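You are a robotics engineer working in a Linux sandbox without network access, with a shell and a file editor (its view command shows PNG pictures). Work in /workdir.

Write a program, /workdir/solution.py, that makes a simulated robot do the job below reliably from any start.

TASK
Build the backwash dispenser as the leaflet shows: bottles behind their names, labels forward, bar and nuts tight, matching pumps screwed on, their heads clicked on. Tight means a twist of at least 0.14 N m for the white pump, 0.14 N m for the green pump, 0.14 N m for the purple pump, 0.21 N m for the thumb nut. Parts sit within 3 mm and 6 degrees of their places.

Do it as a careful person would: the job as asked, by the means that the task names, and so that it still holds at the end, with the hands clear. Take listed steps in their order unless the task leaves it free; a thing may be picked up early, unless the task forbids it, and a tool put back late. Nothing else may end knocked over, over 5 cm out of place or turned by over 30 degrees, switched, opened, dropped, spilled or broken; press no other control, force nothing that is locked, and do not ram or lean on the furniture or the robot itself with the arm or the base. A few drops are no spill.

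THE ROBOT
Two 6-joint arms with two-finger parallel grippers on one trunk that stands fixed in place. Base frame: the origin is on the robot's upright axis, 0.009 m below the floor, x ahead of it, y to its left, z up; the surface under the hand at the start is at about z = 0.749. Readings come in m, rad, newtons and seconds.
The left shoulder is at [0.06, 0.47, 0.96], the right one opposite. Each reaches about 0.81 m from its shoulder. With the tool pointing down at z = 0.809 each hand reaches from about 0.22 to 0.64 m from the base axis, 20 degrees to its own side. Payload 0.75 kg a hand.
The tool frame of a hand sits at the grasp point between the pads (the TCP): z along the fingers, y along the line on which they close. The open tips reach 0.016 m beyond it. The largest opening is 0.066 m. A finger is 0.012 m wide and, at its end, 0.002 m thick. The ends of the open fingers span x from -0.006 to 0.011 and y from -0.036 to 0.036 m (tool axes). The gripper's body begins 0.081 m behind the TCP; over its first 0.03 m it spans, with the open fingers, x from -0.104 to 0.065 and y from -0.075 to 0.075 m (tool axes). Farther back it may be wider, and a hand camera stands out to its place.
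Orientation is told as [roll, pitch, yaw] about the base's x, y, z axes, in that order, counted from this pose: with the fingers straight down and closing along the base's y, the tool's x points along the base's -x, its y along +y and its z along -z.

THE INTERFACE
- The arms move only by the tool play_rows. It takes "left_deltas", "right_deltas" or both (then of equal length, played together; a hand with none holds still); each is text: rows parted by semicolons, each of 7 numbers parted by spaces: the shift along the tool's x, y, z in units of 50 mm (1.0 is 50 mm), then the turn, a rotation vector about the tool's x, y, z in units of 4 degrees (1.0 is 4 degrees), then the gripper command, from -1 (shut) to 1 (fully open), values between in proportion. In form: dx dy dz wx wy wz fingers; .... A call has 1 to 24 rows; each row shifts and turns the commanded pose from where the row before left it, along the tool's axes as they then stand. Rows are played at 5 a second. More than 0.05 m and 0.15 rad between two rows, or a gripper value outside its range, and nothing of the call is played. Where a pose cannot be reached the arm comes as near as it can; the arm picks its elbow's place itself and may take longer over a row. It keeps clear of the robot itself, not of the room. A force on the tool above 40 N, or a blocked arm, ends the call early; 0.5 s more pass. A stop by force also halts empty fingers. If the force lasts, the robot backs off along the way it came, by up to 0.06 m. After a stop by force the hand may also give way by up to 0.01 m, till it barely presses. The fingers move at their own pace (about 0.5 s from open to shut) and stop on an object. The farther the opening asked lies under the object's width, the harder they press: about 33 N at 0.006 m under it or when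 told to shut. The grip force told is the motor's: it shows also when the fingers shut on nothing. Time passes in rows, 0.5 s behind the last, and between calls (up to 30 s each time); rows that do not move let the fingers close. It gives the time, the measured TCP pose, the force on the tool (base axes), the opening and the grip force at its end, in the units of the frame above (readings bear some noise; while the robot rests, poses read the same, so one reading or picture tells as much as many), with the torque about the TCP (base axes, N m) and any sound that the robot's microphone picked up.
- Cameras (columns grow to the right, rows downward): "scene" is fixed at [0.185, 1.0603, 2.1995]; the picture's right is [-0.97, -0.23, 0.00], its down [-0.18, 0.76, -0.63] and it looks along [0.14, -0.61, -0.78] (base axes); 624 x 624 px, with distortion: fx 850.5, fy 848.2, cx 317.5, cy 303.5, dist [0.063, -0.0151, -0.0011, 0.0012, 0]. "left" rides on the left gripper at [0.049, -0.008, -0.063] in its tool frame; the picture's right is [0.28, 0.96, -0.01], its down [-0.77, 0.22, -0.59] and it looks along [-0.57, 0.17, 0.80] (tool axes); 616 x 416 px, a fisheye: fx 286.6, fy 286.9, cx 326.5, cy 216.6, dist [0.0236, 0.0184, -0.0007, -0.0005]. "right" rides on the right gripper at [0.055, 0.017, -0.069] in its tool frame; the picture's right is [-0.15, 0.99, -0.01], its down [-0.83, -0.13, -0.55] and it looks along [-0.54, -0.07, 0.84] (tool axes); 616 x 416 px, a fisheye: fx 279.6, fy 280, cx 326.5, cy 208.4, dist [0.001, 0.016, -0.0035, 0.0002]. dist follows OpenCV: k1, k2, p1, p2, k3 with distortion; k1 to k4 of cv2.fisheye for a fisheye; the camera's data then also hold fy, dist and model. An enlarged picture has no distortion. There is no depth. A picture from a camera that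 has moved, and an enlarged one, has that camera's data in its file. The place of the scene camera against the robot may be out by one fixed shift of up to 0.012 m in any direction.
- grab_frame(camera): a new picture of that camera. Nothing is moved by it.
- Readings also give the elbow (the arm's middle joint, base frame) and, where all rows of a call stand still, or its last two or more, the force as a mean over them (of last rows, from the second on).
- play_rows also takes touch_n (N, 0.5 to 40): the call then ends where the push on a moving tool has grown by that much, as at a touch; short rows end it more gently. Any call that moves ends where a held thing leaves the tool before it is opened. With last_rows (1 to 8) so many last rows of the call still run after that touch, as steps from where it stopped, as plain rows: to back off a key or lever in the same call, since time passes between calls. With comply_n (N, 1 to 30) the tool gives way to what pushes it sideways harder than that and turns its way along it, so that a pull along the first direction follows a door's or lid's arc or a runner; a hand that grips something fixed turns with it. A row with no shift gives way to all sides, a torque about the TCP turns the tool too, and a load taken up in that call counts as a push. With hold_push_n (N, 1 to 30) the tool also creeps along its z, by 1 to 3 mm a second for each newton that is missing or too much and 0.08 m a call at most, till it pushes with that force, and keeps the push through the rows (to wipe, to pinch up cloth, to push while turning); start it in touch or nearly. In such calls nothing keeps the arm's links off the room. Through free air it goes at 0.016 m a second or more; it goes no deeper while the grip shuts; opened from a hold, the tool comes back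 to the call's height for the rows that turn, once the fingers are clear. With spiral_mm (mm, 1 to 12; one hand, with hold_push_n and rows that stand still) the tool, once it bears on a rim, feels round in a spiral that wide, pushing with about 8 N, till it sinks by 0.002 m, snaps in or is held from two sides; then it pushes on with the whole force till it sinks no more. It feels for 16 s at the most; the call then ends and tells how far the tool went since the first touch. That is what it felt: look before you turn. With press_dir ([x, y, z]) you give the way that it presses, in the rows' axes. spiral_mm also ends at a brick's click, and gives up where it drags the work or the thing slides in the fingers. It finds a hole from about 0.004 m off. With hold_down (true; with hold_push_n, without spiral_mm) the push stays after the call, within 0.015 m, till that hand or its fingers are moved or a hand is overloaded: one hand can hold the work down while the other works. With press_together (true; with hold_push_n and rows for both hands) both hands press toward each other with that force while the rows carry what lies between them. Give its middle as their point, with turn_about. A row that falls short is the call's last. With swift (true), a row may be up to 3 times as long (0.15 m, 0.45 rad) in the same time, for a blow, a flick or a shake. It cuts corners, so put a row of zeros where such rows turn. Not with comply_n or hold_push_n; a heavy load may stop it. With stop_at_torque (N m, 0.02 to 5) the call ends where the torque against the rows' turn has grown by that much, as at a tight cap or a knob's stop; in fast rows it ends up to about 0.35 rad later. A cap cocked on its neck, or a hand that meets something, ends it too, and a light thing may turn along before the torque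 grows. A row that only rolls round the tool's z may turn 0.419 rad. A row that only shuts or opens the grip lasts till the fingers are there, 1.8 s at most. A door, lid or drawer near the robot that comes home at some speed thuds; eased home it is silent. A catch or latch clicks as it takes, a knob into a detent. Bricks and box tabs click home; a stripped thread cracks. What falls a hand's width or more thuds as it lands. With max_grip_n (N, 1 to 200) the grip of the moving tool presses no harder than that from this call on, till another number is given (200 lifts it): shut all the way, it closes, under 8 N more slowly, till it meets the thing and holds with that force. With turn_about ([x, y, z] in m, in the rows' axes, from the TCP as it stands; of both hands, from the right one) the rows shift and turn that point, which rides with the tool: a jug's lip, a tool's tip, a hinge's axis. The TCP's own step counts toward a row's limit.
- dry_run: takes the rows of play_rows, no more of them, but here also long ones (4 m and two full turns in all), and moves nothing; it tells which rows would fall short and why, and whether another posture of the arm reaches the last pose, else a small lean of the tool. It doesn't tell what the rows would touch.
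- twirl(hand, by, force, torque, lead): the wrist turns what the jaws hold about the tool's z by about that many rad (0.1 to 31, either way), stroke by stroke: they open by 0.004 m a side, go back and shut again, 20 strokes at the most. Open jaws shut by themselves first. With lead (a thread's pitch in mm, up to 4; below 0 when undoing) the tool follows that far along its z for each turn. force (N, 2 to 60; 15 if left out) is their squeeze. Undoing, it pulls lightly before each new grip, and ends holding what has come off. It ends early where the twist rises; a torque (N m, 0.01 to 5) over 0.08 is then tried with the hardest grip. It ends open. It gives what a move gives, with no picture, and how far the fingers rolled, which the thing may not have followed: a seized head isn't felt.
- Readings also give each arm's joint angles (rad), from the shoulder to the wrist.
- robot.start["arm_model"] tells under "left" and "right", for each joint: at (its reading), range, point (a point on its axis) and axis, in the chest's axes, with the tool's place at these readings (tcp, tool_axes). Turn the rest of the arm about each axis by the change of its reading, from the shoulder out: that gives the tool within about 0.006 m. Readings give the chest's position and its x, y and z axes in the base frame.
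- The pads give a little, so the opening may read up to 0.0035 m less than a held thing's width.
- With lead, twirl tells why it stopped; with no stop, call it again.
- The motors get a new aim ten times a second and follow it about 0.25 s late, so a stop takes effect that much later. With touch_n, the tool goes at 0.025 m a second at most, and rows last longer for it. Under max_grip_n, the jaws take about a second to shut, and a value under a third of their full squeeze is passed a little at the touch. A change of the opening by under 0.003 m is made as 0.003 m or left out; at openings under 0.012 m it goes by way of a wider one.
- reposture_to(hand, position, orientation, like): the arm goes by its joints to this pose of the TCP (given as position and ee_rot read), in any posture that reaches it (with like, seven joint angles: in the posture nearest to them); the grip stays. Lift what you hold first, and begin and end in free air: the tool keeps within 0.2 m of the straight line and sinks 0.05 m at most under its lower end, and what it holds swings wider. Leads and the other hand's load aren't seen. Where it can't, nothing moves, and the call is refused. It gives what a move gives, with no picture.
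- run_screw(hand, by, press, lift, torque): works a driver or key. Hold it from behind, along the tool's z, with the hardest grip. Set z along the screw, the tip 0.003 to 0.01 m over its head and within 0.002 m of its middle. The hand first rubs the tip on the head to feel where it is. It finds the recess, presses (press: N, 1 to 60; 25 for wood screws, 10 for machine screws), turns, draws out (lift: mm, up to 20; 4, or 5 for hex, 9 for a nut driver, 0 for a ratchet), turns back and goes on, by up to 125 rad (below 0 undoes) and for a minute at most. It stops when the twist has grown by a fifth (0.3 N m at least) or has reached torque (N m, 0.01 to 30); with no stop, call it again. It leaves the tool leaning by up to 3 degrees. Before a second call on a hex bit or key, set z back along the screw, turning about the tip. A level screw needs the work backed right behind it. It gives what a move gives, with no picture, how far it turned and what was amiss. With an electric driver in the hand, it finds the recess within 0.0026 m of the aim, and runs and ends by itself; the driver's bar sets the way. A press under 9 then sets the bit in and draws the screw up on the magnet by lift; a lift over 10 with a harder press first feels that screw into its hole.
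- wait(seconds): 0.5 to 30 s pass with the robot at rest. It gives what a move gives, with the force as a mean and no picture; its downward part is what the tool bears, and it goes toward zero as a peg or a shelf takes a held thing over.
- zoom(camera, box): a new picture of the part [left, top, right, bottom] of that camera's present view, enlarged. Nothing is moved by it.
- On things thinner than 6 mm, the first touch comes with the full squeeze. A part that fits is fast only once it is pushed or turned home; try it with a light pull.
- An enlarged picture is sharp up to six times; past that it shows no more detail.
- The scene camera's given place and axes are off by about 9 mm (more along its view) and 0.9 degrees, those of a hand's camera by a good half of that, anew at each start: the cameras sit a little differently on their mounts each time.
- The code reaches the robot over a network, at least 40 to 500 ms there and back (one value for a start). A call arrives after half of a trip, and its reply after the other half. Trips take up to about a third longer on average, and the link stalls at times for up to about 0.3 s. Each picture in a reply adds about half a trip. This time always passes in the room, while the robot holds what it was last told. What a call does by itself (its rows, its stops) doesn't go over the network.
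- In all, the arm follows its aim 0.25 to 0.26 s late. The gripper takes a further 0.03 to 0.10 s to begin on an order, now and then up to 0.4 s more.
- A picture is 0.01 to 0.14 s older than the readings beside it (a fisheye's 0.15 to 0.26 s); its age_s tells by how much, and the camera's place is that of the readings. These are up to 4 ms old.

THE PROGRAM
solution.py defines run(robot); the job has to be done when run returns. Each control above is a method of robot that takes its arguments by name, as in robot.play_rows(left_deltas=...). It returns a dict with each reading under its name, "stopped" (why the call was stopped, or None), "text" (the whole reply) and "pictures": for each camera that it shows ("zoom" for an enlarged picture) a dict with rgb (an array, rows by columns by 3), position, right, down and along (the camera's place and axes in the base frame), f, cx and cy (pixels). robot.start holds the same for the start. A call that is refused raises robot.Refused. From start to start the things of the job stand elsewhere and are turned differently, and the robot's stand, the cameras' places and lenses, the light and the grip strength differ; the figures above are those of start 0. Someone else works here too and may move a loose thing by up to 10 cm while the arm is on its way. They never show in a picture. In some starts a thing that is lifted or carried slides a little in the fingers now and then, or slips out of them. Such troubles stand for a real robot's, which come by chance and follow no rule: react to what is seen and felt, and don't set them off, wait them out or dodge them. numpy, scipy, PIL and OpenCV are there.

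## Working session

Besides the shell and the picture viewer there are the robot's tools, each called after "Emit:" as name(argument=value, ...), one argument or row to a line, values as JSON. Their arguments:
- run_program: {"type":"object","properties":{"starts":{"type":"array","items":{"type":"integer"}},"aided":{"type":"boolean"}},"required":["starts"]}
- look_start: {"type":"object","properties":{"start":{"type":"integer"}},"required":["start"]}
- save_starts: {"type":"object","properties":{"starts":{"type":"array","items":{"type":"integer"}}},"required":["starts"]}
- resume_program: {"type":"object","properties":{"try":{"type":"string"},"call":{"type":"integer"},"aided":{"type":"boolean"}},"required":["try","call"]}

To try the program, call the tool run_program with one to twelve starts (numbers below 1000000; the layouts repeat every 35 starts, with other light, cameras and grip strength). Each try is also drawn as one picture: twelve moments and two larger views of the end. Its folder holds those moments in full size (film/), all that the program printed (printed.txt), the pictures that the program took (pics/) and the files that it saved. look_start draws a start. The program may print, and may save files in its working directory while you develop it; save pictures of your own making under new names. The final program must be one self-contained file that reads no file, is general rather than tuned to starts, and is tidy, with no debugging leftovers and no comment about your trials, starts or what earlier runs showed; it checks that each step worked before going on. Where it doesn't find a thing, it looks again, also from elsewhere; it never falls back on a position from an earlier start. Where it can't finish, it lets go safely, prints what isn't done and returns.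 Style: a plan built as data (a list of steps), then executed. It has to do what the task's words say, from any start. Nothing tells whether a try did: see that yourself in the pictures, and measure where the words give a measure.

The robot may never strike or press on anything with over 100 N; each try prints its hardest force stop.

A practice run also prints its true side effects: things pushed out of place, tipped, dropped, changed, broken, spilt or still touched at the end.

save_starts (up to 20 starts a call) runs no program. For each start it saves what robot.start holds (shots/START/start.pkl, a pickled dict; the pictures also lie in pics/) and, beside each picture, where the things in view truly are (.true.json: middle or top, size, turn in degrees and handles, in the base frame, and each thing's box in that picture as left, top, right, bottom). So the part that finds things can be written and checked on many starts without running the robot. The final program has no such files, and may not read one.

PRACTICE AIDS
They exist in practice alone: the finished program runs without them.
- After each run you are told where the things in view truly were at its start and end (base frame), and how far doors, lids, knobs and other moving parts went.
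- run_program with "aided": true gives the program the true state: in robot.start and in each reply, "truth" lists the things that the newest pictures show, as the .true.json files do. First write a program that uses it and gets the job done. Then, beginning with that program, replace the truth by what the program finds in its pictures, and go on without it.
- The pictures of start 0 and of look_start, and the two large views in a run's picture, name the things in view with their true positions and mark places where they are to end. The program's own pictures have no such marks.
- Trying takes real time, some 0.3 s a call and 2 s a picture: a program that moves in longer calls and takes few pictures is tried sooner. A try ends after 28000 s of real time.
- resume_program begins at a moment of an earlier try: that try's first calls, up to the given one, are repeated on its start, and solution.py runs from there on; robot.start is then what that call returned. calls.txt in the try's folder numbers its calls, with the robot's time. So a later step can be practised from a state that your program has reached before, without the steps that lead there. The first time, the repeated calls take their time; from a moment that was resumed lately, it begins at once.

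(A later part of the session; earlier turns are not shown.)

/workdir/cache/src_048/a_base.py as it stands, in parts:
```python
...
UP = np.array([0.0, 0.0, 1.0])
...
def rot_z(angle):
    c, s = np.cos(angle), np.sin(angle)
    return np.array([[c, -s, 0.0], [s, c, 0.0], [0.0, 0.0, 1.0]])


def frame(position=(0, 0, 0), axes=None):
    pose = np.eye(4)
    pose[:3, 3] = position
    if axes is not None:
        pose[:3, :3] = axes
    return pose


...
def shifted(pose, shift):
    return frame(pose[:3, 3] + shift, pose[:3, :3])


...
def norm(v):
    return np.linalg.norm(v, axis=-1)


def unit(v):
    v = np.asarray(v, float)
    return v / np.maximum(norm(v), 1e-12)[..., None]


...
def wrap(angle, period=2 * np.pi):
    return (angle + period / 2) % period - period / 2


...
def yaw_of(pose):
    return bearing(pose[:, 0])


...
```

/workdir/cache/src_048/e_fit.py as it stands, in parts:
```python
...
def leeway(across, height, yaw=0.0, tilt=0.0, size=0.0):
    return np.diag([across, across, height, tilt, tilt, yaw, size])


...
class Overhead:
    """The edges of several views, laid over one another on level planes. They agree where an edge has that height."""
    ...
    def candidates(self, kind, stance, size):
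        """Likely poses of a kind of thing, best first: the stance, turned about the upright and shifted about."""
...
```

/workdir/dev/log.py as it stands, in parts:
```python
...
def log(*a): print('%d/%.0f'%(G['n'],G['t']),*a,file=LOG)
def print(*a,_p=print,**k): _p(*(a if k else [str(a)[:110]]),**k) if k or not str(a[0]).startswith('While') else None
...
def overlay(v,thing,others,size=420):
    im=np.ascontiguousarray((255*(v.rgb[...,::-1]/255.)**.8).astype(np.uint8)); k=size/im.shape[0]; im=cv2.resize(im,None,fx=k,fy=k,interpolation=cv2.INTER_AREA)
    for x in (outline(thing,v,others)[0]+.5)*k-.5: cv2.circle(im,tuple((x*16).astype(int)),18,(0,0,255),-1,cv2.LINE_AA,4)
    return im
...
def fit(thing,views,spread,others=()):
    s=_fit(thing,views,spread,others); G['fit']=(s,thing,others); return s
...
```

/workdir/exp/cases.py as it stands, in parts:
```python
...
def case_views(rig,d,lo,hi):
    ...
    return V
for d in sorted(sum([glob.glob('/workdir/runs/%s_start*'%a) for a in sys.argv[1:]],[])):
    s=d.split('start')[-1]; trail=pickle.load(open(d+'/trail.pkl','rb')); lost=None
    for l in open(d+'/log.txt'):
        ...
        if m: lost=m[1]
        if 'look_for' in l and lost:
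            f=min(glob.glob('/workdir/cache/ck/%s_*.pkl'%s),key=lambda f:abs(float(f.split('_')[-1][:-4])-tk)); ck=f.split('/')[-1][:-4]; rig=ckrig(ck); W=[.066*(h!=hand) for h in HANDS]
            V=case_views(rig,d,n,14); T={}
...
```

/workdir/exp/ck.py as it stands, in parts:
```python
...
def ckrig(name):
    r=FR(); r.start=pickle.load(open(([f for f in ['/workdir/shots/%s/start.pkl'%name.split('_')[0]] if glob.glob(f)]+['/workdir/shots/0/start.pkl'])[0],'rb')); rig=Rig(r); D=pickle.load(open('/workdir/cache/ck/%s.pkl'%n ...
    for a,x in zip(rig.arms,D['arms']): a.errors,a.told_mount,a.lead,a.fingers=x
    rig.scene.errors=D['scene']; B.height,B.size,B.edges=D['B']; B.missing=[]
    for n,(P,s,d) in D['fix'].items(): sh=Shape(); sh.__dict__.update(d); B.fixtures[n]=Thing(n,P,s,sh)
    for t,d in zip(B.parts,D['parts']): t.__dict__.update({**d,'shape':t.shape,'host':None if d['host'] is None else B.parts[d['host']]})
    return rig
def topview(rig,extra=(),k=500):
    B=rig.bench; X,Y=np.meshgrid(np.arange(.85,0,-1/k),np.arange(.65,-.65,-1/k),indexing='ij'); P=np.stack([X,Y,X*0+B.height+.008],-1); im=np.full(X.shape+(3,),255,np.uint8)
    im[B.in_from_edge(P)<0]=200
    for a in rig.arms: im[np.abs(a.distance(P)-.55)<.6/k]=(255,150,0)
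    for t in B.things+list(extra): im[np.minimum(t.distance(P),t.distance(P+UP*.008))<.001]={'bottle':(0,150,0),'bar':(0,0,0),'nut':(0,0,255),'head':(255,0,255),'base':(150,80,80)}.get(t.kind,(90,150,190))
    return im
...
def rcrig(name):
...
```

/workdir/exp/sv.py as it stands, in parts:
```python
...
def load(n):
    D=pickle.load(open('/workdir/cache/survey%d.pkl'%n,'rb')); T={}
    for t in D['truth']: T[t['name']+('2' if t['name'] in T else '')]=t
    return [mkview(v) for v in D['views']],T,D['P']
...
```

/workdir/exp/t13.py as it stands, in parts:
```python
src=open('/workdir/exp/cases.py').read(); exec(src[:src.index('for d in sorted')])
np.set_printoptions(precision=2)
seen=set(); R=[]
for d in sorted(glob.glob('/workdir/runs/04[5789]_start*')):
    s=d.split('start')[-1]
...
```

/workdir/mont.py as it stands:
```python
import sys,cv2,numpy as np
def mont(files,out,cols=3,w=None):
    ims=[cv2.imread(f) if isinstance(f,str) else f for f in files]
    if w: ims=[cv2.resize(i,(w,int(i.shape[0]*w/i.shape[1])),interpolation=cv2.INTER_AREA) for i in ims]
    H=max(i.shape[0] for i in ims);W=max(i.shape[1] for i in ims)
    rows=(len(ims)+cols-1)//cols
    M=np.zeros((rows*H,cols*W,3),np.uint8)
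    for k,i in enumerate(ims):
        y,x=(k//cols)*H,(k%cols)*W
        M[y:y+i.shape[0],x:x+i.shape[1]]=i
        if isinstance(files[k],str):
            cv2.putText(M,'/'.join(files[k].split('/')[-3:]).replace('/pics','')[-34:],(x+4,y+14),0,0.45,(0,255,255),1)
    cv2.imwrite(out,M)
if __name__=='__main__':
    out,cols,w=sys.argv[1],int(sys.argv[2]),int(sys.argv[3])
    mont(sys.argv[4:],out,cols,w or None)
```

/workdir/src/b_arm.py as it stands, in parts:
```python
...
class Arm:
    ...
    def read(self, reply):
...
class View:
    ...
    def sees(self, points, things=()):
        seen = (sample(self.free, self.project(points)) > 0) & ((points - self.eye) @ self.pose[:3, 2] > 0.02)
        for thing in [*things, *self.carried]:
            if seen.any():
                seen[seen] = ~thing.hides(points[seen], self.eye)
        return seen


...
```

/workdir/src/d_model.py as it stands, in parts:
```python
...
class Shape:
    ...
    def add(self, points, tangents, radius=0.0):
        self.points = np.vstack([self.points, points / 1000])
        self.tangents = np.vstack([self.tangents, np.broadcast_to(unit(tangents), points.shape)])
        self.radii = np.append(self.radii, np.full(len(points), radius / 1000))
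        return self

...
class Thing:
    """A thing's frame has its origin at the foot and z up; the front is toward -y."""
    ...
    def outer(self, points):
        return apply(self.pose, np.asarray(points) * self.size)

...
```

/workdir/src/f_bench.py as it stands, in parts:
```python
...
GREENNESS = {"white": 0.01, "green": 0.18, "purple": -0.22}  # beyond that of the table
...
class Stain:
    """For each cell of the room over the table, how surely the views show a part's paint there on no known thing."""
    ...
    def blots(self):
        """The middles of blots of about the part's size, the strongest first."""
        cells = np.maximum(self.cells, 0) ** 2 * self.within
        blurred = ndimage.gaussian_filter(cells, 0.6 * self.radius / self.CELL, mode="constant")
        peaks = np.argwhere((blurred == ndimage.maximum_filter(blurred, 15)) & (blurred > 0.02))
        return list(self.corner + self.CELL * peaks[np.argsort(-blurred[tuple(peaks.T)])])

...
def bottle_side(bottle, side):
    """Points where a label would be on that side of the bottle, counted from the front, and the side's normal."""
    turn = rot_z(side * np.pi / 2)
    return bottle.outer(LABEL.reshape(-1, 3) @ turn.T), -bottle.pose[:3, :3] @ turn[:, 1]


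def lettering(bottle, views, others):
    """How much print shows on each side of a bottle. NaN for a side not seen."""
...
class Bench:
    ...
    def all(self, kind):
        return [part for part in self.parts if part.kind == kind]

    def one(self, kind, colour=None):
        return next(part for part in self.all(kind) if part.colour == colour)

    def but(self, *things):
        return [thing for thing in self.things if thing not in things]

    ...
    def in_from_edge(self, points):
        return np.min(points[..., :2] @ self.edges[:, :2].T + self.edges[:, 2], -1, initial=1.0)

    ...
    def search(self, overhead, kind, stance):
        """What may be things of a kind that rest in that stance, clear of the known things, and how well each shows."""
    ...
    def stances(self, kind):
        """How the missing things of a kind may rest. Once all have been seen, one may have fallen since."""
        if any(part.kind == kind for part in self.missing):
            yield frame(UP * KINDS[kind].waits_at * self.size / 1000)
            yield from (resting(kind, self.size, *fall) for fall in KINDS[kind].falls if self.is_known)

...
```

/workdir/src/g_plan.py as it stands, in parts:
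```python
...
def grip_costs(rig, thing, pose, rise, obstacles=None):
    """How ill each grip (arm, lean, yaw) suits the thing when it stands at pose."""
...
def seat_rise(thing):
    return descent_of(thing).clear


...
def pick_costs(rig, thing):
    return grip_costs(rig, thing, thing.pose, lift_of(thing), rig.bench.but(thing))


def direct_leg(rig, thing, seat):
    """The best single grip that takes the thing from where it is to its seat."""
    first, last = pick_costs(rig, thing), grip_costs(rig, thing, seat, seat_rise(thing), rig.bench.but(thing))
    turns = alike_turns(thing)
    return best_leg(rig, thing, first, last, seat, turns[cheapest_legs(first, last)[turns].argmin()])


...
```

```bash
cd /workdir && W=150 N=22 ./lg 050 8 0 1400 'pick bar|tow|pick .* bottle'; echo; W=170 N=14 ./lg 050 8 850 1045 'lower|fit#.*base'; echo;  W=200 N=8 ./lg 050 11 185 212;  W=200 N=3 ./lg 050 15 250 263
```

```text
276 pick bar left lean 0.0 cost 6.4 r 0.48->0.40 to [445. 350. 751.2] y-127.5 t0.0
318 tow 0 [550.4 -251.8] [435.2 -293.2]
359 tow 0 [434.1 -286.6] [406.7 -332.4]
390 tow 1 [553.5 -76.1] [380.7 28.3]
434 tow 0 [414. -278.9] [395.6 -266.1]
478 pick white bottle left lean 0.6 cost 3.0 r 0.63->0.61 to [470. 25. 751.2] y0.0 t0.0
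524 pick white bottle right lean 0.6 cost 1.1 r 0.64->0.43 to [391.5 -200.2 763.6] y95.0 t0.0
591 pick green bottle left lean 0.7 cost 2.4 r 0.49->0.67 to [383.3 -118.8 762.8] y95.0 t0.0
660 pick green bottle left lean 0.5 cost 2.8 r 0.49->0.33 to [390. 450. 751.2] y157.5 t0.0
735 pick green bottle left lean 0.6 cost 2.9 r 0.33->0.66 to [495. -25. 751.2] y120.0 t0.0
778 pick green bottle right lean 0.5 cost 0.8 r 0.62->0.48 to [384.4 -120. 763.4] y95.0 t0.0
846 pick purple bottle left lean 0.7 cost 2.9 r 0.59->0.60 to [377.5 -40.2 762.9] y94.9 t0.0
1095 pick purple bottle left lean 0.4 cost 1.8 r 0.59->0.50 to [495. 225. 751.2] y-150.0 t0.0
1137 pick purple bottle left lean 0.5 cost 0.9 r 0.50->0.60 to [377.6 -40.4 762.8] y95.0 t0.0
1201 pick bar left lean 0.0 cost 5.0 r 0.40->0.50 to [495. 225. 751.2] y105.0 t0.0
1240 pick bar left lean 0.0 cost 4.8 r 0.50->0.50 to [495. 225. 751.2] y105.0 t0.0
1276 pick bar left lean 0.0 cost 5.1 r 0.50->0.50 to [495. 225. 751.2] y105.0 t0.0
1313 pick bar left lean 0.3 cost 6.2 r 0.50->0.56 to [545. 200. 751.2] y120.0 t0.0

867 lower m12.0 0.9/25.5 0.9/20.3 0.2/18.7 0.5/15.6 0.6/14.2 1.0/14.1 0.5/11.5 0.5/9.7 0.4/9.2 0.3/7.6 0.4/1.9 0.8/-2.7 F [-2.8 3.5 2.3]
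874 fit#120 base 0.63 [-1.8 -1.4 -1.1 0. 0. 1.1] [382.6 -121.8 748.9] y95.0 t0.0 T[380 -119 814] y95 t0
884 fit#122 base 0.59 [0.3 -0.6 -0.8 0. 0. 0.1] [382.9 -122.4 748.1] y95.0 t0.0 T[380 -119 814] y95 t0
884 fit#123 base 0.55 [0.2 0. 0. 0. 0. -0.4] [383.1 -122.4 748.1] y95.0 t0.0 T[380 -119 814] y95 t0
901 lower m22.5 0.2/38.5 1.0/34.2 0.4/28.8 0.6/26.8 0.8/26.4 0.5/26.4 0.3/26.0 0.3/24.7 0.4/24.6 1.5/24.6 1.7/24.5 1.6/24.6 0.8/24.6 0.4/24.5 0.3/24.6 0.6/24.5 F [10.4 -1
903 fit#125 base 0.65 [-0. -0.4 0. 0. 0. -0.6] [383. -122.8 750.2] y94.9 t0.0 T[380 -119 814] y95 t0
921 lower m22.5 0.3/43.0 3.0/40.2 1.1/34.5 0.5/30.9 1.1/28.8 1.3/24.9 0.3/24.8 0.5/24.0 0.4/23.9 0.6/23.9 0.5/23.9 0.5/23.9 0.8/23.7 1.4/23.6 1.5/23.7 1.3/23.5 1.4/23.6 F
923 fit#127 base 0.65 [0.1 0. -0. 0. 0. -0.9] [383.1 -122.8 751.3] y94.9 t0.0 T[380 -119 814] y95 t0
937 lower m22.5 1.5/42.7 0.6/38.6 0.1/33.7 0.1/29.0 0.3/28.3 0.3/26.2 0.5/22.7 1.2/21.6 1.0/21.6 1.0/21.4 0.7/21.3 1.0/21.4 1.0/21.4 F [9.7 -8.9 6.9]
939 fit#129 base 0.61 [-0.1 -0. 0. 0. 0. -0.7] [382.9 -122.8 750.2] y94.9 t0.0 T[380 -119 814] y95 t0
957 lower m22.5 0.6/40.8 1.5/34.4 0.4/30.3 1.2/27.0 1.1/27.1 1.0/26.1 0.6/25.7 1.2/24.0 0.5/23.8 1.2/22.9 1.1/22.8 1.3/22.9 1.1/22.9 1.1/23.0 1.6/23.2 1.7/23.2 1.7/23.2 F
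959 fit#131 base 0.82 [0. 0.7 -0. 0. 0. 0.6] [383. -122.1 750.9] y94.9 t0.0 T[380 -119 814] y95 t0
978 lower m22.5 1.9/40.1 2.4/35.1 0.8/30.5 0.9/27.6 0.5/27.1 0.8/25.2 1.0/25.1 0.7/25.0 0.7/25.0 0.2/25.1 1.2/22.8 1.0/23.0 1.1/22.6 1.4/22.7 1.3/22.7 1.6/22.7 1.7/22.6 1
980 fit#133 base 0.69 [-0. 0.6 -0. 0. 0. -1.1] [382.9 -121.5 751.1] y94.8 t0.0 T[380 -119 814] y95 t0

193 lower m12.0 2.0/21.1 1.0/18.1 0.7/16.4 0.3/14.8 0.8/12.5 0.2/10.7 0.3/9.6 0.5/8.7 0.1/5.5 0.8/1.6 0.1/-0.3 F [-7.5 -5.7 3.]
194 grasp w20.5 g33 [409.4 -224.4 757.8] T[405 -217 748] y-153 t0
195 DROP green head [410. -225. 771.]
200 fit#22 green head 0.43 [0.6 -0.4 0.3 34.2 16. 0.1] [410.8 -227.8 768.5] y-153.1 t2.3 T[404 -217 765] y-152 t1
204 fit#23 green head 0.49 [-0.2 0.5 -1.2 -9.5 -38.7 -1.8] [470.8 -249.2 775.6] y75.0 t2.4 T[480 -251 773] y76 t2
208 lower m0.0 0.5/23.2 0.3/15.1 0.6/12.9 1.4/12.5 F [-0.3 -0.6 19.4]
210 EXC Setback something is in the way of the green head
212 fit#24 green head 0.29 NO [-0.2 -0.5 -1.1 -11.1 -6. -2.3] [410.6 -229.6 771.6] y-153.7 t1.2 T[404 -218 769] y-153 t4
253 fit#39 green bottle 0.46 [-2.3 1.8 0.4 17.4 22.2 1.3] [501.6 296.6 772.9] y-11.1 t0.6 T[501 300 821] y-11 t1
257 fit#40 green bottle 0.46 [-0.2 0.5 1.2 -3.5 -2.3 -0.9] [542.7 499.9 775.5] y135.3 t0.3 T[541 504 822] y135 t1
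260 lower m0.0 1.3/22.2 1.6/17.4 4.8/16.5 F [5.4 1.9 16.2]
```

```bash
cd /workdir && sed -n '1,/^class View/p' src/b_arm.py
```

```text
# ---------------------------------------------------------------- the arms

class Arm:
    """One arm. Poses are true ones: the readings corrected by the calibrated errors."""

    # joint zeros (6), camera shift (3) and turn (3), foot shift (3) and lean (2)
    ERROR_SPREAD = np.array([0.03, 0.015, 0.015, 0.06, 0.06, 0.06] + [0.005] * 3 + [0.006] * 3
                            + [0.004] * 3 + [0.008] * 2)
    LEAST_ELBOW = 0.22
    JOINT_MARGIN = 0.07

    def __init__(self, robot, hand):
        self.robot, self.hand = robot, hand
        self.chain = Chain(robot.start, hand)
        self.shoulder = self.chain.shoulder
        self.errors = np.zeros(len(self.ERROR_SPREAD))
        self.fingers, self.last_opening = 1.0, FULL_OPENING
        self.lead = np.zeros(6)
        self.held, self.hold = None, None  # the thing in the fingers, and its pose in the tool's frame
        self.read(robot.start)
        self.camera = Camera(robot, hand, self)
        self.told_mount = inverse(self.chain.pose(self.q)) @ self.camera.told
        self.rest = tool_pose([-0.05, SIDE[hand] * 0.71, 1.06], SIDE[hand] * 2.0)  # in nobody's way

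    def read(self, reply):
        hand = self.hand
        q = np.array(reply[hand + "_joint angles"])[JOINTS]
        told = frame(reply[hand + "_position"], Rotation.from_euler("xyz", reply[hand + "_ee_rot"]).as_matrix() @ DOWN)
        tool, jacobian = self.chain.jacobian(q)
        weight = np.array([5.0] * 3 + [1.0] * 3)
        a = jacobian * weight[:, None]
        self.q = q + np.linalg.solve(a.T @ a + np.eye(6), a.T @ (gap(tool, told) * weight))
        self.reply = reply
        self.width = reply[hand + "_gripper_width"]
        self.force = np.array(reply.get(hand + "_mean force", reply[hand + "_contact_force"]))
        return reply

    def foot(self):
        """How the whole arm stands off its nominal place."""
        origin = frame(self.chain.points[0])
        return nudged(origin, np.append(self.errors[12:], 0.0)) @ inverse(origin)

    def pose_at(self, q):
        return self.foot() @ self.chain.pose(q + self.errors[:6])

    @property
    def pose(self):
        return self.pose_at(self.q)

    @property
    def mount(self):
        return nudged(self.told_mount, self.errors[6:12])

    @property
    def stick(self):
        """How far each joint's aim has to lead before the joint follows."""
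        return np.array([0.003, 0.007 + 0.028 * self.distance(self.chain.pose(self.q)[:3, 3]), 0.008, 0.0015, 0.0015, 0.001])

    @property
    def hulls(self):
        """For the column, each link and the hand, points that span it."""
        joints = [self.shoulder - 0.1 * UP, *self.chain.links(self.q)[1][[1, 2, 4]], apply(self.pose, -0.03 * UP)]
        hand = apply(self.pose, CUBE * [0.09, 0.08, 0.045] + [-0.02, 0, -0.105])
        ball = 0.05 * unit(np.vstack([CUBE, STAR]))
        return [hand] + [np.vstack([a + ball, b + ball]) for a, b in zip(joints, joints[1:])]

    def distance(self, point):
        return norm(np.asarray(point)[..., :2] - self.shoulder[:2])

    def outward(self, point):
        return bearing(np.asarray(point)[:2] - self.shoulder[:2])

    def strain(self, poses):
        """How ill each of many tool poses suits the arm: 0 at ease, 1 nearly stretched, infinite out of reach."""
        wrist = poses[..., :3, 3] - WRIST * poses[..., :3, 2] - self.shoulder
        stretch, out = norm(wrist), unit(wrist * [1, 1, 0])
        slope = (np.arcsin(wrist[..., 2] / stretch) - np.arccos(np.minimum(stretch / 0.606, 1)))[..., None]
        forearm = out * np.cos(slope) + UP * np.sin(slope)
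        hinge = unit(np.cross(forearm, poses[..., :3, 2]))
        twist, pitch = angle_between(hinge, np.cross(UP, out)), angle_between(forearm, poses[..., :3, 2])
        roll = angle_between(hinge, poses[..., :3, 1])
        reached = (stretch > 0.22) & (stretch < 0.584) & (pitch > 0.2) & (pitch < 2.0) & (twist < 1.5) & (roll < 2.7)
        strain = (np.maximum(stretch - 0.5, 0) / 0.07) ** 2 + 0.02 * roll ** 2 + 0.2 * twist ** 2 / pitch
        return np.where(reached, strain + 2 * np.maximum(0.6 - pitch, 0), np.inf)

    def solve(self, goal, near=None):
        """Joint readings that put the tool at goal, well inside the arm's limits, or None."""
        wrist = goal[:3, 3] - WRIST * goal[:3, 2]
        if not 0.17 < norm(wrist - self.shoulder) < 0.61:
            return None
        if near is None:
            swing = self.outward(wrist)
            roll = wrap(swing - bearing(goal[:, 1]) + np.pi / 2)
            near = np.array([-SIDE[self.hand] * swing, 0.5, 1.1, 0.0, 1.4, -SIDE[self.hand] * roll])
        q = self.chain.solve(inverse(self.foot()) @ goal, near + self.errors[:6])
        if q is None:
            return None
        q = q - self.errors[:6]
        q[5] = wrap(q[5])
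        inside = np.all(q > self.chain.low + self.JOINT_MARGIN) and np.all(q < self.chain.high - self.JOINT_MARGIN)
        return q if inside and q[2] > self.LEAST_ELBOW and q[4] > 0.08 else None

    def drawn_in(self, pose, stretch=0.58):
        """The pose, shifted toward the shoulder as far as it takes to keep the wrist within stretch of it."""
        wrist = pose[:3, 3] - WRIST * pose[:3, 2] - self.shoulder
        excess = norm(wrist[:2]) - np.sqrt(max(stretch ** 2 - wrist[2] ** 2, 0.04))
        return shifted(pose, -max(excess, 0) * unit(wrist * [1, 1, 0]))

    def row(self, step):
        values = np.concatenate([step[:3, 3] / 0.05, np.degrees(rotvec(step[:3, :3])) / 4, [self.fingers]])
        return " ".join("%.5f" % v for v in values)

    def play(self, steps, **options):
        """Play steps given in the tool's frame. True if all of them ran."""
        for first in range(0, len(steps), 24):
            rows = ";".join(self.row(step) for step in steps[first:first + 24])
            reply = self.read(self.robot.play_rows(**{self.hand + "_deltas": rows}, **options))
            if self.held and reply["stopped"]:
                self.read(self.robot.wait(seconds=1))
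            if self.held and self.width < 0.012:
                thing, self.held = self.held, None
                raise Setback(f"the {thing} slipped out of the fingers", thing)
            if reply["stopped"] or "out of reach" in reply["text"]:
                return False
        return True

    def follow(self, poses, rest=0, **options):
        steps = []
        for a, b in zip(poses, poses[1:]):
            twist = gap(a, b)
            count = int(max(norm(twist[:3]) / 0.049, norm(twist[3:]) / 0.148)) + 1
            between = [nudged(a, twist * k / count) for k in range(count + 1)]
            steps += [inverse(c) @ d for c, d in zip(between, between[1:])]
        return self.play(steps + [np.eye(4)] * rest, **options)

    def command(self, turns, **options):
        """Turn the joints' aims through the given offsets, and keep track of how far they lead the joints."""
        before = self.q
        done = self.follow([self.chain.pose(self.q + self.lead + turn) for turn in [0, *turns]], **options)
        self.lead = done * self.lead_after(turns[-1], self.q - before)
        return done

    def lead_after(self, asked, moved):
        """A joint that has moved is at the limit of its friction, whatever the sums say."""
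        lead, limit = self.lead + asked - moved, 0.8 * self.stick * np.sign(moved)
        sure = np.clip(np.abs(moved) / 0.002 - 0.3, 0, 1) * (asked * moved > 0)
        return np.clip(lead + sure * (limit - lead), -self.stick, self.stick)

    def swing(self, route, pace=0.04):
        """Go through a list of joint postures, with a soft start and end."""
        route = np.array([self.q] + list(route))
        fine = np.vstack([np.linspace(a, b, 16, endpoint=False) for a, b in zip(route, route[1:])] + [route[-1:]])
        poses = [self.pose_at(q) for q in fine]
        twists = np.array([gap(a, b) for a, b in zip(poses, poses[1:])])
        rows = np.append(0, np.cumsum(np.maximum(norm(twists[:, :3]) / pace, norm(twists[:, 3:]) / 0.135) + 1e-9))
        speed = np.array([0.3, 0.7] + [1.0] * max(0, int(np.ceil(rows[-1] - 2.3))) + [0.75, 0.4, 0.15])
        marks = np.cumsum(speed) * rows[-1] / speed.sum()
        turns = np.array([np.interp(marks, rows, fine[:, j]) for j in range(6)]).T - self.q
        lead, stick = self.lead, 0.6 * self.stick
        for turn, change in zip(turns, np.diff(turns, axis=0, prepend=0)):
            lead = np.clip(lead + 2 * change, -stick, stick)
            turn += lead - self.lead
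        return self.command(turns, rest=1)

    def step(self, goal, pace=0.008):
        """One short move to goal through free air. Each joint's friction is taken up first."""
        target = self.chain.solve(inverse(self.foot()) @ goal, self.q + self.errors[:6])
        if target is None:
            return False
        turn = target - self.errors[:6] - self.q
        take_up = np.sign(turn) * np.maximum(0.85 * self.stick - np.sign(turn) * self.lead, 0)
        twist = gap(self.pose, goal)
        count = int(max(norm(twist[:3]) / pace, norm(twist[3:]) / 0.1)) + 1
        return self.command([take_up + turn * k / count for k in range(count + 1)])

    def glide(self, goal):
        """A straight move to goal, in steps that each make up for the errors of the last."""
        start = self.pose
        twist = gap(start, goal)
        count = int(norm(twist[:3]) / 0.03) + 1
        for k in range(count):
            if not any(self.step(nudged(start, twist * (k + 1) / count)) for _ in range(2)):
                raise Setback("the hand can't go on")

    def nudge(self, key, shift):
        """A fine shift of the key point, which is given in the tool's frame.

        Rows that don't turn the tool are followed best, so this finds the one that, after friction, gives the shift.
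        """
        tool, jacobian = self.chain.jacobian(self.q)
        by_joints = jacobian[:3] - skew(tool[:3, :3] @ key) @ jacobian[3:]
        by_shift = np.linalg.inv(self.chain.jacobian(self.q + self.lead)[1])[:, :3]
        asked, stick = np.zeros(3), 0.8 * self.stick
        for _ in range(40):
            lead = self.lead + by_shift @ asked
            free = lead - np.clip(lead, np.minimum(-stick, self.lead), np.maximum(stick, self.lead))
            asked += 0.5 * (shift - by_joints @ free) - 0.02 * asked
        return self.slide(asked)

    def lower(self, key, target, mouth, play, line=UP):
        """Bring the key point down on target, and give the height above it at which it arrives or is held up.

        From the height mouth down, the way is narrow: there the key point has to be within play of the line.
        """
        unmet, waits, slant = 0.0, 0, line[:2] / line[2]
        off = target - apply(self.pose, key)
        for _ in range(70):
            over = -off[2] - mouth
            if off[2] > -0.0005 or self.force[2] > 10 or unmet > (0.012 if over > 0.005 else 0.006):
                break
            drop = np.clip(0.35 * over, 0.0015, 0.008) if over > -0.003 else min(0.003, 0.0005 - off[2])
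            aside = off[:2] - slant * off[2]
            if 0 < over < 0.004 and norm(aside) > play and waits < 6:
                drop, waits = 0.0002, waits + 1
            self.nudge(key, np.append(0.8 * aside - slant * drop, -drop))
            before, off = off, target - apply(self.pose, key)
            sunk = off[2] - before[2]
            unmet = max(unmet + drop - 2 * max(sunk, 0.0), 0.0)
        return -off[2]

    def feel_down(self, key):
        """Press down lightly and feel round for a hole. Gives how far the key point sinks."""
        before = apply(self.pose, key)
        self.play([np.eye(4)] * 4, hold_push_n=8, spiral_mm=4, press_dir=(-self.pose[2, :3]).tolist())
        self.lead = np.zeros(6)
        return (before - apply(self.pose, key))[2]

    def slide(self, shift, pace=0.003, **options):
        """Shift the command without turning it."""
        before = self.q
        tool, jacobian = self.chain.jacobian(self.q + self.lead)
        count = int(norm(shift) / pace) + 1
        done = self.play([frame(shift @ tool[:3, :3] / count)] * count, **options)
        self.lead = done * self.lead_after(np.linalg.inv(jacobian)[:, :3] @ shift, self.q - before)
        return done

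    def set_opening(self, width):
        self.fingers = float(np.clip(2 * width / FULL_OPENING - 1, -1, 1))
        self.last_opening = width or self.last_opening
        self.play([np.eye(4)] * 3)
        return self.width


def way_out(tool):
    """The steepest way up that doesn't move the fingers toward what is between them."""
    return unit(UP - tool[:3, 1] * tool[2, 1])


def backed_off(tool, distance):
    return shifted(tool, distance * way_out(tool))


def tool_pose(position, yaw, lean=0.0):
    """Fingers down at position, the camera facing along yaw, the fingers leaning that way by lean."""
    return frame(position, rot_z(yaw) @ rot([0, -lean, 0]) @ DOWN)


# ---------------------------------------------------------------- the cameras

# the corners of one finger in the tool's frame, y counted from its pad
FINGER = np.array([[-3, 0, 16.5], [9, 0, 16.5], [-3, 3, 16.5], [9, 3, 16.5], [-3, 0, 4], [9, 0, 4],
                   [-31, 6, -62], [31, 6, -50], [-31, 27, -80], [31, 24, -50], [-31, 8, -80]]) / 1000
PLATE = CUBE * [0.245, 0.6, 0.015] + [-0.055, 0, 0.827]  # the one that the arms stand on


def sample(image, pixels):
    pixels = np.asarray(pixels, np.float32)
    flat = np.clip(pixels.reshape(len(pixels), -1, 2), -10, 2000)
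    values = cv2.remap(image, flat, None, cv2.INTER_LINEAR, borderMode=cv2.BORDER_REPLICATE)
    return values.reshape(pixels.shape[:-1] + image.shape[2:])


class View:
```

```bash
cd /workdir && W=150 N=9 ./lg 050 8 850 1045 'fit#.*purple|DROP'; W=150 N=5 ./lg 050 8 1137 1200 'fit#.*purple|DROP'; echo; W=150 N=8 ./lg 050 2 400 625 'pick purple|fit#.*purple|DROP'; echo; W=150 N=30 ./lg 050 4 400 560 'green bottle|DROP' | grep -v '\[0. 0. 0.'|head -12; python3 - <<'E'
import glob,re,collections,numpy as np
S=collections.defaultdict(list)
for f in glob.glob('/workdir/runs/04[78]_start*/log.txt'):
    held=None
    for l in open(f):
        m=re.search(r' pick (.*?) (left|right)',l)
        if m: name=m[1]; held=None; st=1
        if ' grasp ' in l and st: held=name; st=0
        if ' lower ' in l and held or 'EXC' in l: held=None
        m=re.search(r'fit#\d+ (.*?) (\d\.\d\d)',l)
        if m and m[1]==held: S[held.split()[-1]].append(float(m[2]))
for k,v in S.items(): print(k,len(v),np.percentile(v,[0,2,10,50,90]))
E
```

```text
855 fit#118 purple bottle 0.78 [0.2 0.9 0.3 0. 0. 14.8] [545.5 134.4 751.3] y-112.1 t0.0 T[540 136 812] y-111 t0
871 fit#119 purple bottle 0.71 [0. 0.4 0.1 1.2 -2.3 -10.4] [544.9 135.1 782.1] y-112.8 t0.1 T[539 136 843] y-111 t0
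875 fit#121 purple bottle 0.64 [-2.8 -2.4 -0.2 -27.3 26. 10.] [295.2 73.2 921.2] y95.3 t1.7 T[293 75 983] y104 t2
885 fit#124 purple bottle 0.66 [-0.1 0.8 -0.2 5. 0.9 1.8] [376.1 -42.1 813.9] y95.0 t0.3 T[373 -41 875] y104 t1
904 fit#126 purple bottle 0.64 [0.3 -1.6 0.4 -17.4 -0.4 -15.3] [374.8 -37.6 802.2] y94.1 t1.0 T[372 -36 864] y105 t2
924 fit#128 purple bottle 0.65 [-1.2 1.1 -0.2 12.2 8.4 16.5] [374.1 -38.1 802.8] y95.8 t1.2 T[372 -38 864] y106 t1
940 fit#130 purple bottle 0.62 [1.4 -0. 0.2 -1.3 -10.8 -19.3] [377.3 -41.8 803.6] y93.7 t0.4 T[374 -40 865] y105 t1
960 fit#132 purple bottle 0.65 [-0.3 1. -0.1 11.8 -0.4 10.9] [373.2 -37.2 798.9] y94.8 t1.2 T[370 -37 861] y106 t1
981 fit#134 purple bottle 0.61 [-0.1 0.6 0. 3.9 4.5 3.1] [370.7 -35.2 795.3] y95.0 t1.8 T[369 -35 857] y107 t1
1137 fit#157 purple bottle 0.84 [0.1 1.1 -0.4 0. 0. -5.] [495.7 224.5 750.9] y-150.6 t0.0 T[489 228 812] y-150 t0
1143 fit#158 purple bottle 0.83 [-0.1 2.5 0.1 0. 0. -4.] [495.6 227. 751.] y-150.8 t0.0 T[489 228 812] y-150 t0
1160 fit#159 purple bottle 0.81 [2.1 -1.5 0.5 -13.8 -19.1 11.6] [497.9 225.8 782.] y-150.2 t1.1 T[490 227 844] y-150 t1
1163 fit#161 purple bottle 0.84 [-0.1 -1.2 0.5 -3.9 -0.5 -5.3] [433.9 23.9 912.5] y94.9 t0.6 T[430 25 975] y95 t1
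1171 fit#164 purple bottle 0.79 [0. 1.1 -2.4 1.8 1.2 1.9] [376.7 -39.6 808.4] y95.0 t0.2 T[372 -38 869] y96 t0

431 pick purple bottle left lean 0.7 cost 1.7 r 0.60->0.66 to [376.4 -111.2 761.6] y-88.8 t0.0
437 fit#49 purple bottle 0.84 [0.4 -0.3 -1.4 0. 0. 2.3] [598. 206.9 748.2] y-94.2 t0.0 T[594 206 807] y-94 t0
454 fit#50 purple bottle 0.82 [0.4 -0.9 1.2 -4.2 0.4 -0.6] [598.9 206.7 780.2] y-94.0 t0.2 T[595 207 838] y-94 t0
459 fit#52 purple bottle 0.74 [-1.8 1.9 -0.8 7.9 8.6 9.3] [385.5 24. 911.5] y-88.2 t0.3 T[382 23 969] y-82 t1
469 fit#55 purple bottle 0.72 [-0.3 0. 0.1 -0.2 1.4 5.] [375.1 -110.9 808.6] y-88.4 t0.3 T[372 -113 866] y-82 t0
487 fit#57 purple bottle 0.70 [1.5 -3.8 0.2 -36.1 -13.5 14.8] [374. -107.8 784.7] y-87.7 t0.5 T[371 -109 842] y-81 t1
507 fit#59 purple bottle 0.70 [-0.1 1.1 -0.1 8.6 0.4 2.1] [372.4 -107.4 791.1] y-88.8 t1.4 T[369 -110 848] y-82 t1
526 fit#61 purple bottle 0.70 [-0.2 0.1 0. 1.1 1.9 5.4] [373.9 -108.9 793.9] y-88.3 t0.5 T[370 -110 851] y-81 t1

411 fit#96 green bottle 0.59 [-0.2 0.1 0.1 0. 0. 7.] [402.5 514.2 732.2] y121.4 t0.0 T[406 513 788] y-59 t0
474 STEP 5 stand the green bottle behind its name cpu127
474 pick green bottle left lean 0.2 cost 0.4 r 0.35->0.54 to [479.5 131.3 742.3] y-73.9 t0.0
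480 fit#113 green bottle 0.76 [-0.4 0.2 -1. 0. 0. -8.9] [402.1 514.5 731.2] y120.9 t0.0 T[406 513 788] y-59 t0
496 fit#114 green bottle 0.76 [0.1 0.4 -0. 4.3 -3.6 2.8] [403.4 516.6 760.3] y121.6 t0.6 T[407 515 818] y-59 t1
501 fit#116 green bottle 0.79 [0.1 0.1 0.1 0.1 -1.5 2.] [524.8 207.3 885.1] y-73.8 t0.8 T[525 204 943] y106 t1
509 fit#119 green bottle 0.83 [-0.1 0.1 0.1 -0.2 0.7 51.] [479.6 128.7 789.6] y-71.1 t0.2 T[480 126 847] y108 t0
533 fit#121 green bottle 0.75 [-0.7 0.2 0.8 -7.7 0.1 7.6] [480.3 130. 743.6] y-73.3 t0.4 T[481 128 800] y106 t0
533 seated green bottle True [0.3 -0.9 0.7 -5.3 3.1 9.8]
555 DROP purple bottle [388.1 392.9 1030.3]
bottle 235 [0.61   0.6668 0.73   0.81   0.89  ]
bar 107 [0.76   0.7924 0.82   0.87   0.9   ]
nut 171 [0.69  0.734 0.77  0.85  0.91 ]
pump 205 [0.59 0.64 0.69 0.75 0.79]
head 249 [0.27 0.67 0.73 0.8  0.86]
```

```bash
cd /workdir && python3 mont.py /tmp/m.jpg 4 330 runs/050_start8/f{119,121,124}.jpg runs/050_start2/f055.jpg; W=200 N=12 ./lg 050 4 80 412 'search|found.*nut|fit.*nut' | cut -c1-140
```

```text
127 fit#4 nut 0.75 [-2.6 -3.8 0.1 0. 0. -0.] [313.8 -133.7 732.2] y0.0 t0.0 T[312 -135 738] y-71 t0
127 fit#5 nut 0.67 [0. 1. 0.8 0. 0. -0.] [369.5 -31.3 732.6] y-0.0 t0.0 T[369 -33 738] y-50 t0
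127 found nut [313.8 -133.7 732.2] y0.0 t0.0 s0.964
132 fit#15 nut 0.85 [-0.5 -0.1 -0.1 0. 0. -0.] [313.3 -133.8 732.1] y0.0 t0.0 T[312 -135 738] y-71 t0
148 fit#16 nut 0.88 [-0.3 -0.4 -0.4 -2.1 7.9 -0.9] [313.1 -134.5 763.8] y0.1 t0.3 T[311 -136 770] y-72 t0
150 fit#17 nut 0.87 [-0.1 0. 0. -0.1 -3.4 0.5] [367. -200.8 765.9] y37.2 t0.8 T[365 -202 772] y-35 t1
163 fit#18 nut 0.78 [-0.2 0.1 -0.1 0. 0. 0.] [370.8 -199.4 731.8] y37.5 t0.0 T[368 -201 738] y-35 t0
169 fit#19 nut 0.03 NO [0.9 1.7 0.1 0. 0. 0.] [370.5 -29.6 732.8] y-0.0 t0.0 T[312 -1 738] y-52 t0
200 fit#22 nut 0.78 [0.1 0. 0.5 0. 0. -0.] [370.9 -199.4 732.3] y37.5 t0.0 T[368 -201 738] y-35 t0
200 fit#23 nut 0.01 NO [-0.8 0.4 0. 0. 0. 0.] [368.8 -30.9 732.7] y-0.0 t0.0 T[312 -1 738] y-52 t0
211 search#33 nut [626.5 -253.3 745.1] v17 0.37 [630.6 -260.2 756.1] y74.2 t90.3 T[368 -201 738] y-35 t0 9s
221 search#34 nut [250. -384. 747.9] v21 0.24 [234.5 -389.9 741.5] y-86.9 t97.2 T[368 -201 738] y-35 t0 3s
```

View /tmp/m.jpg

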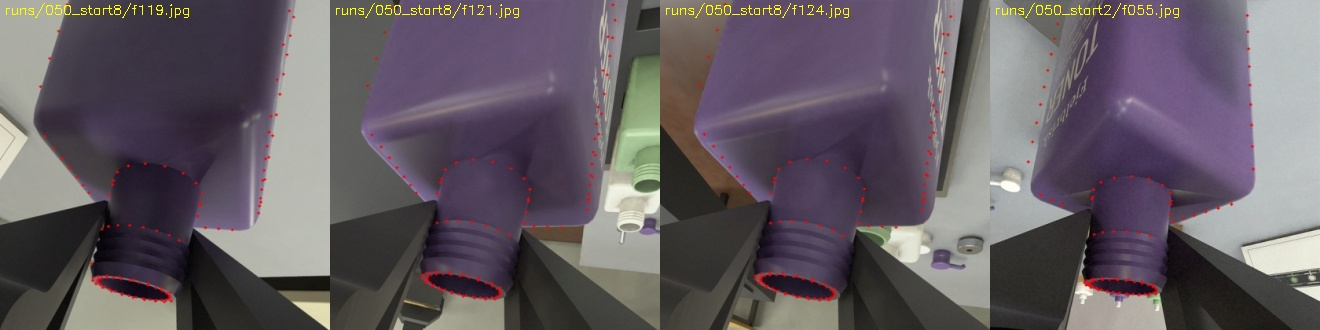

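```bash
cd /workdir && W=130 N=8 ./lg 050 4 0 210 'green bottle|STEP'; cat > /tmp/a.py <<'E'
src=open('/workdir/exp/cases.py').read(); exec(src[:src.index('for d in sorted')])
np.set_printoptions(precision=3)
rig,V,D=rcrig('050_4_200_sv'); B=rig.bench; p=B.missing[0]; O=Overhead(V)
T=Thing('nut',frame([.3135,0,B.height]),B.size); print([round(float(v.sees(T.outer(T.shape.points),B.things).mean()),1) for v in V], 'fit %.2f'%fit(T,V,leeway(.003,.003),B.things),T.place,B.in_from_edge(T.place),B.edges)
b=B.one('bottle','green'); print(lettering(b,V,B.but(b)))
ims=[overlay(v,[T],T,200) for v in V if v.sees(T.outer(T.shape.points),B.things).any()]+[overlay(v,[b],b,200) for v in V if v.sees(b.outer(b.shape.points),B.but(b)).mean()>.3]
ims=(ims+[ims[0]*0]*12)[:12]; cv2.imwrite('/tmp/m.jpg',np.vstack([np.hstack(ims[:6]),np.hstack(ims[6:])]))
E
python3 /tmp/a.py
```

```text
0 STEP 0 find the parts cpu0
67 found green bottle [402.5 514.1 732.2] y30.6 t0.0 s0.964
67 STEP 1 find the bottles' labels cpu29
70 STEP 2 bring the base within reach cpu30
127 fit#7 green bottle 0.67 [0.1 0.1 0. 0. 0. 1.1] [402.6 514.1 732.] y120.7 t0.0 T[406 513 788] y-59 t0
127 STEP 2 bring the base within reach cpu36
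200 fit#25 green bottle 0.58 [-0.5 0.4 0.8 0. 0. 8.7] [402.1 514.5 732.8] y121.2 t0.0 T[406 513 788] y-59 t0
[0.0, 0.0, 0.0, 0.0, 0.0, 0.0, 0.0, 1.0, 0.0, 1.0, 0.0, 0.0, 0.0, 0.0] fit 0.73 [ 0.313 -0.     0.732] 0.113854050144649 [[ 0.993  0.122 -0.196]
 [-0.122  0.993  0.61 ]
 [ 0.122 -0.993  0.685]]
[  nan 0.003 0.01  0.004]
```

View /tmp/m.jpg

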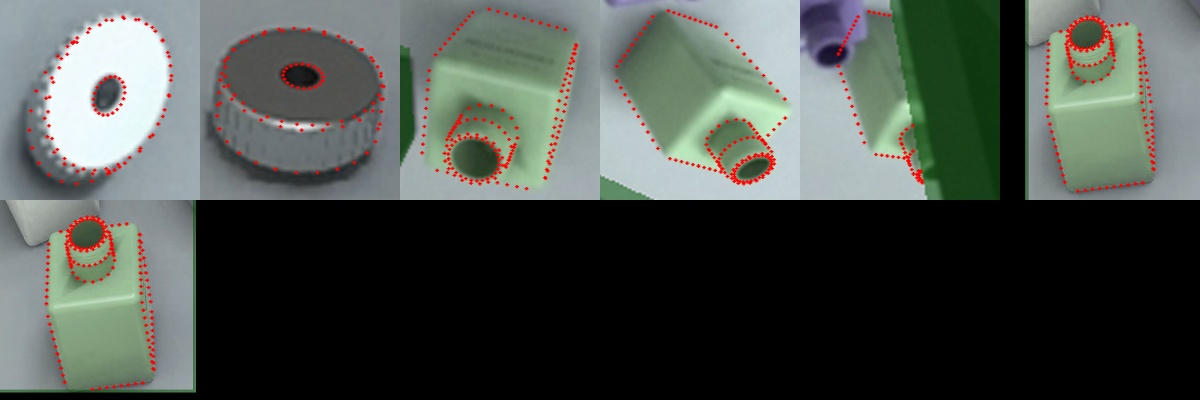

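```bash
cd /workdir && cat > exp/t16.py <<'E'
src=open('/workdir/exp/cases.py').read(); exec(src[:src.index('for d in sorted')])
np.set_printoptions(precision=3)
seen=set(); R=[]
for d in sorted(glob.glob('/workdir/runs/04[5789]_start*')+glob.glob('/workdir/runs/050_start*')):
    s=d.split('start')[-1]
    if s in seen: continue
    L=[l for l in open(d+'/log.txt') if ' STEP 1 ' in l]
    if not L: continue
    seen.add(s); t=float(L[0].split()[0].split('/')[1]); f=min(glob.glob('/workdir/cache/ck/%s_*.pkl'%s),key=lambda f:abs(float(f.split('_')[-1][:-4])-t)); rig=ckrig(f.split('/')[-1][:-4]); B=rig.bench; W=[.066,.066]
    n=int([l for l in open(d+'/log.txt') if 'look_for' in l][0].split('/')[0])
    try: V=case_views(rig,d,n,14)
    except TypeError: continue
    T={x['name']:x for k,tr in pickle.load(open(d+'/trail.pkl','rb')) if k<70 for x in tr}
    for b in B.all('bottle'):
        y=np.radians([x for n,x in T.items() if n.startswith(b.colour) and n.endswith('bottle')][0]['yaw']); true=int(np.round(wrap(y-yaw_of(b.pose))/(np.pi/2)))%4
        for side in range(4):
            P,nrm=bottle_side(b,side)
            for v in V:
                a=lettering(b,[v],B.but(b))[side]; way=v.eye-P.mean(0)
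                if not np.isnan(a): R.append((int(s),list(GREENNESS).index(b.colour),side==true,v.tool is None,v.f*(way@nrm)/(way@way),unit(way)@nrm,a))
np.save('/workdir/cache/labels.npy',R)
E
timeout 550 python3 exp/t16.py; cat > /tmp/a.py <<'E'
import numpy as np
R=np.load('/workdir/cache/labels.npy'); np.set_printoptions(precision=0,suppress=True)
for sc in 0,1:
  for lo,hi in (250,400),(400,600),(600,900),(900,9000):
    m=(R[:,3]==sc)&(R[:,4]>lo)&(R[:,4]<hi)
    if (m&(R[:,2]==1)).any(): print(sc,lo,m.sum(),'blank',np.percentile(R[m&(R[:,2]==0),6]*1e3,[50,90,99,100]),'label',np.percentile(R[m&(R[:,2]==1),6]*1e3,[0,3,10,50]))
E
python3 /tmp/a.py; cat > /tmp/a.py <<'E'
exec(open('/workdir/exp/ck.py').read())
rig,V,D=rcrig('050_4_200_sv'); B=rig.bench; p=B.missing[0]; O=Overhead(V)
for st in B.stances('nut'):
    print([(round(float(s),2),np.int_(t.place*1e3).tolist()) for s,t in sorted(B.search(O,'nut',st),key=lambda x:-x[0])[:3]], [k for k,c in enumerate(O.candidates('nut',shifted(st,UP*B.height),B.size)) if norm(c[:2,3]-[.313,0])<.008])
print([np.int_(x*1e3).tolist() for x in Stain(B,V,p).blots()[:9]])
E
python3 /tmp/a.py
```

```text
0 250 170 blank [ 4.  8. 10. 10.] label [11. 13. 15. 25.]
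0 400 243 blank [ 5.  8. 10. 12.] label [20. 22. 24. 35.]
0 600 10 blank [4. 9. 9. 9.] label [28. 29. 30. 66.]
1 250 18 blank [ 7. 11. 11. 11.] label [33. 33. 33. 36.]
1 400 29 blank [ 5.  7. 28. 30.] label [27. 28. 30. 41.]
1 600 59 blank [ 4.  8. 32. 44.] label [36. 37. 39. 62.]
1 900 112 blank [ 6. 14. 38. 40.] label [41. 43. 45. 72.]
[(0.73, [312, 0, 731]), (0.34, [367, -184, 733]), (0.32, [495, -219, 734])] [0]
[(0.81, [618, -256, 745]), (0.48, [249, -511, 744]), (0.47, [246, -487, 745])] [0]
[(0.51, [312, 0, 748]), (0.29, [201, -133, 745]), (0.28, [480, -235, 742])] [0]
[[470, -551, 739], [250, -383, 747], [538, -544, 743], [474, -223, 739], [298, 712, 747], [598, -536, 739], [225, 708, 743], [370, -300, 739], [310, -4, 739]]
```

```bash
cd /workdir && grep -E 'STEP [27]' runs/050_start8/log.txt; W=130 N=40 ./lg 050 8 1201 1320 'fit.*bar' | sed -n '4p;8p'; cat > /tmp/a.py <<'E'
exec(open('/workdir/exp/ck.py').read())
t=float([l for l in open('/workdir/runs/050_start8/log.txt') if 'STEP 7' in l][0].split()[0].split('/')[1])
f=min(glob.glob('/workdir/cache/ck/8_*.pkl'),key=lambda f:abs(float(f.split('_')[-1][:-4])-t)); rig=ckrig(f.split('/')[-1][:-4]); B=rig.bench; b=B.one('bar')
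last=grip_costs(rig,b,b.seat,seat_rise(b),B.but(b)); ok=np.argwhere(np.isfinite(last)); print([(*map(int,k),round(float(last[tuple(k)]),1)) for k in ok if k[0]==0], last[1].min())
for dz in 0,-.002:
    b.pose=frame([.495,.225,B.height+dz],rot_z(np.radians(105))); first=pick_costs(rig,b); print(direct_leg(rig,b,b.seat).cost,[(*map(int,k),round(float(first[tuple(k)]),1)) for k in np.argwhere(np.isfinite(first))])
cv2.imwrite('/tmp/m.jpg',topview(rig))
R=np.load('/workdir/cache/labels.npy'); print(np.unique(R[(R[:,2]==0)&(R[:,6]>.016)][:,:2],axis=0).tolist())
E
python3 /tmp/a.py
```

```text
67/137 STEP 2 bring the base within reach cpu31
131/314 STEP 2 bring the base within reach cpu167
200/496 STEP 2 bring the base within reach cpu273
1201/2071 STEP 7 lay the locking bar on cpu345
1240 fit#170 bar 0.94 [-0.4 -0.6 -1.8 0. 0. 1.2] [494.9 224.6 749.4] y104.8 t0.0 T[488 228 752] y105 t0
1276 fit#174 bar 0.95 [-0.4 -0.2 -2.3 0. 0. 1.2] [494.5 224.5 748.9] y104.6 t0.0 T[488 228 752] y105 t0
[(0, 10, 24, 4.2), (0, 11, 24, 4.1), (0, 12, 24, 4.2), (0, 13, 24, 4.4)] 0.023158195391560263
7.461831672656158 [(0, 0, 0, 0.1), (0, 0, 24, 0.0), (0, 1, 0, 0.2), (0, 1, 24, 0.0), (0, 2, 0, 0.3), (0, 2, 24, 0.1), (0, 3, 0, 0.6), (0, 3, 24, 0.2), (0, 4, 0, 1.2), (0, 4, 24, 0.5), (0, 5, 0, 1.9), (0, 5, 24, 0.9), (0, 6, 24, 1.4), (0, 7, 0, 3.4), (0, 7, 24, 2.8), (0, 8, 0, 3.9), (0, 8, 24, 2.9), (0, 9, 0, 4.5), (0, 9, 24, 3.1), (0, 10, 24, 3.2), (0, 11, 24, 3.7), (0, 12, 24, 4.2), (0, 13, 24, 4.7), (0, 14, 0, 3.4), (0, 14, 24, 3.9), (0, 15, 0, 3.4), (0, 15, 24, 3.5), (0, 16, 0, 3.3), (0, 16, 24, 3.3), (0, 17, 0, 3.3), (0, 17, 24, 3.2), (0, 18, 0, 3.5), (0, 18, 24, 3.4), (0, 19, 0, 3.8), (0, 19, 24, 3.7), (0, 20, 0, 4.2), (0, 20, 24, 4.1)]
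7.769255829511163 [(0, 0, 0, 0.1), (0, 0, 24, 0.1), (0, 1, 0, 0.3), (0, 1, 24, 0.1), (0, 2, 0, 0.5), (0, 2, 24, 0.3), (0, 3, 0, 0.9), (0, 3, 24, 0.5), (0, 4, 0, 1.6), (0, 4, 24, 0.9), (0, 5, 0, 2.4), (0, 5, 24, 1.4), (0, 6, 24, 1.9), (0, 7, 0, 3.4), (0, 7, 24, 2.9), (0, 8, 0, 4.0), (0, 8, 24, 3.0), (0, 9, 0, 4.7), (0, 9, 24, 3.3), (0, 10, 24, 3.5), (0, 11, 24, 4.1), (0, 12, 24, 4.7), (0, 13, 24, 5.3), (0, 14, 0, 3.5), (0, 14, 24, 3.9), (0, 15, 0, 3.5), (0, 15, 24, 3.7), (0, 16, 0, 3.5), (0, 16, 24, 3.5), (0, 17, 0, 3.6), (0, 17, 24, 3.5), (0, 18, 0, 3.9), (0, 18, 24, 3.8), (0, 19, 0, 4.3), (0, 19, 24, 4.2), (0, 20, 0, 4.7), (0, 20, 24, 4.6)]
[[32.0, 1.0], [94.0, 0.0], [94.0, 1.0]]
```

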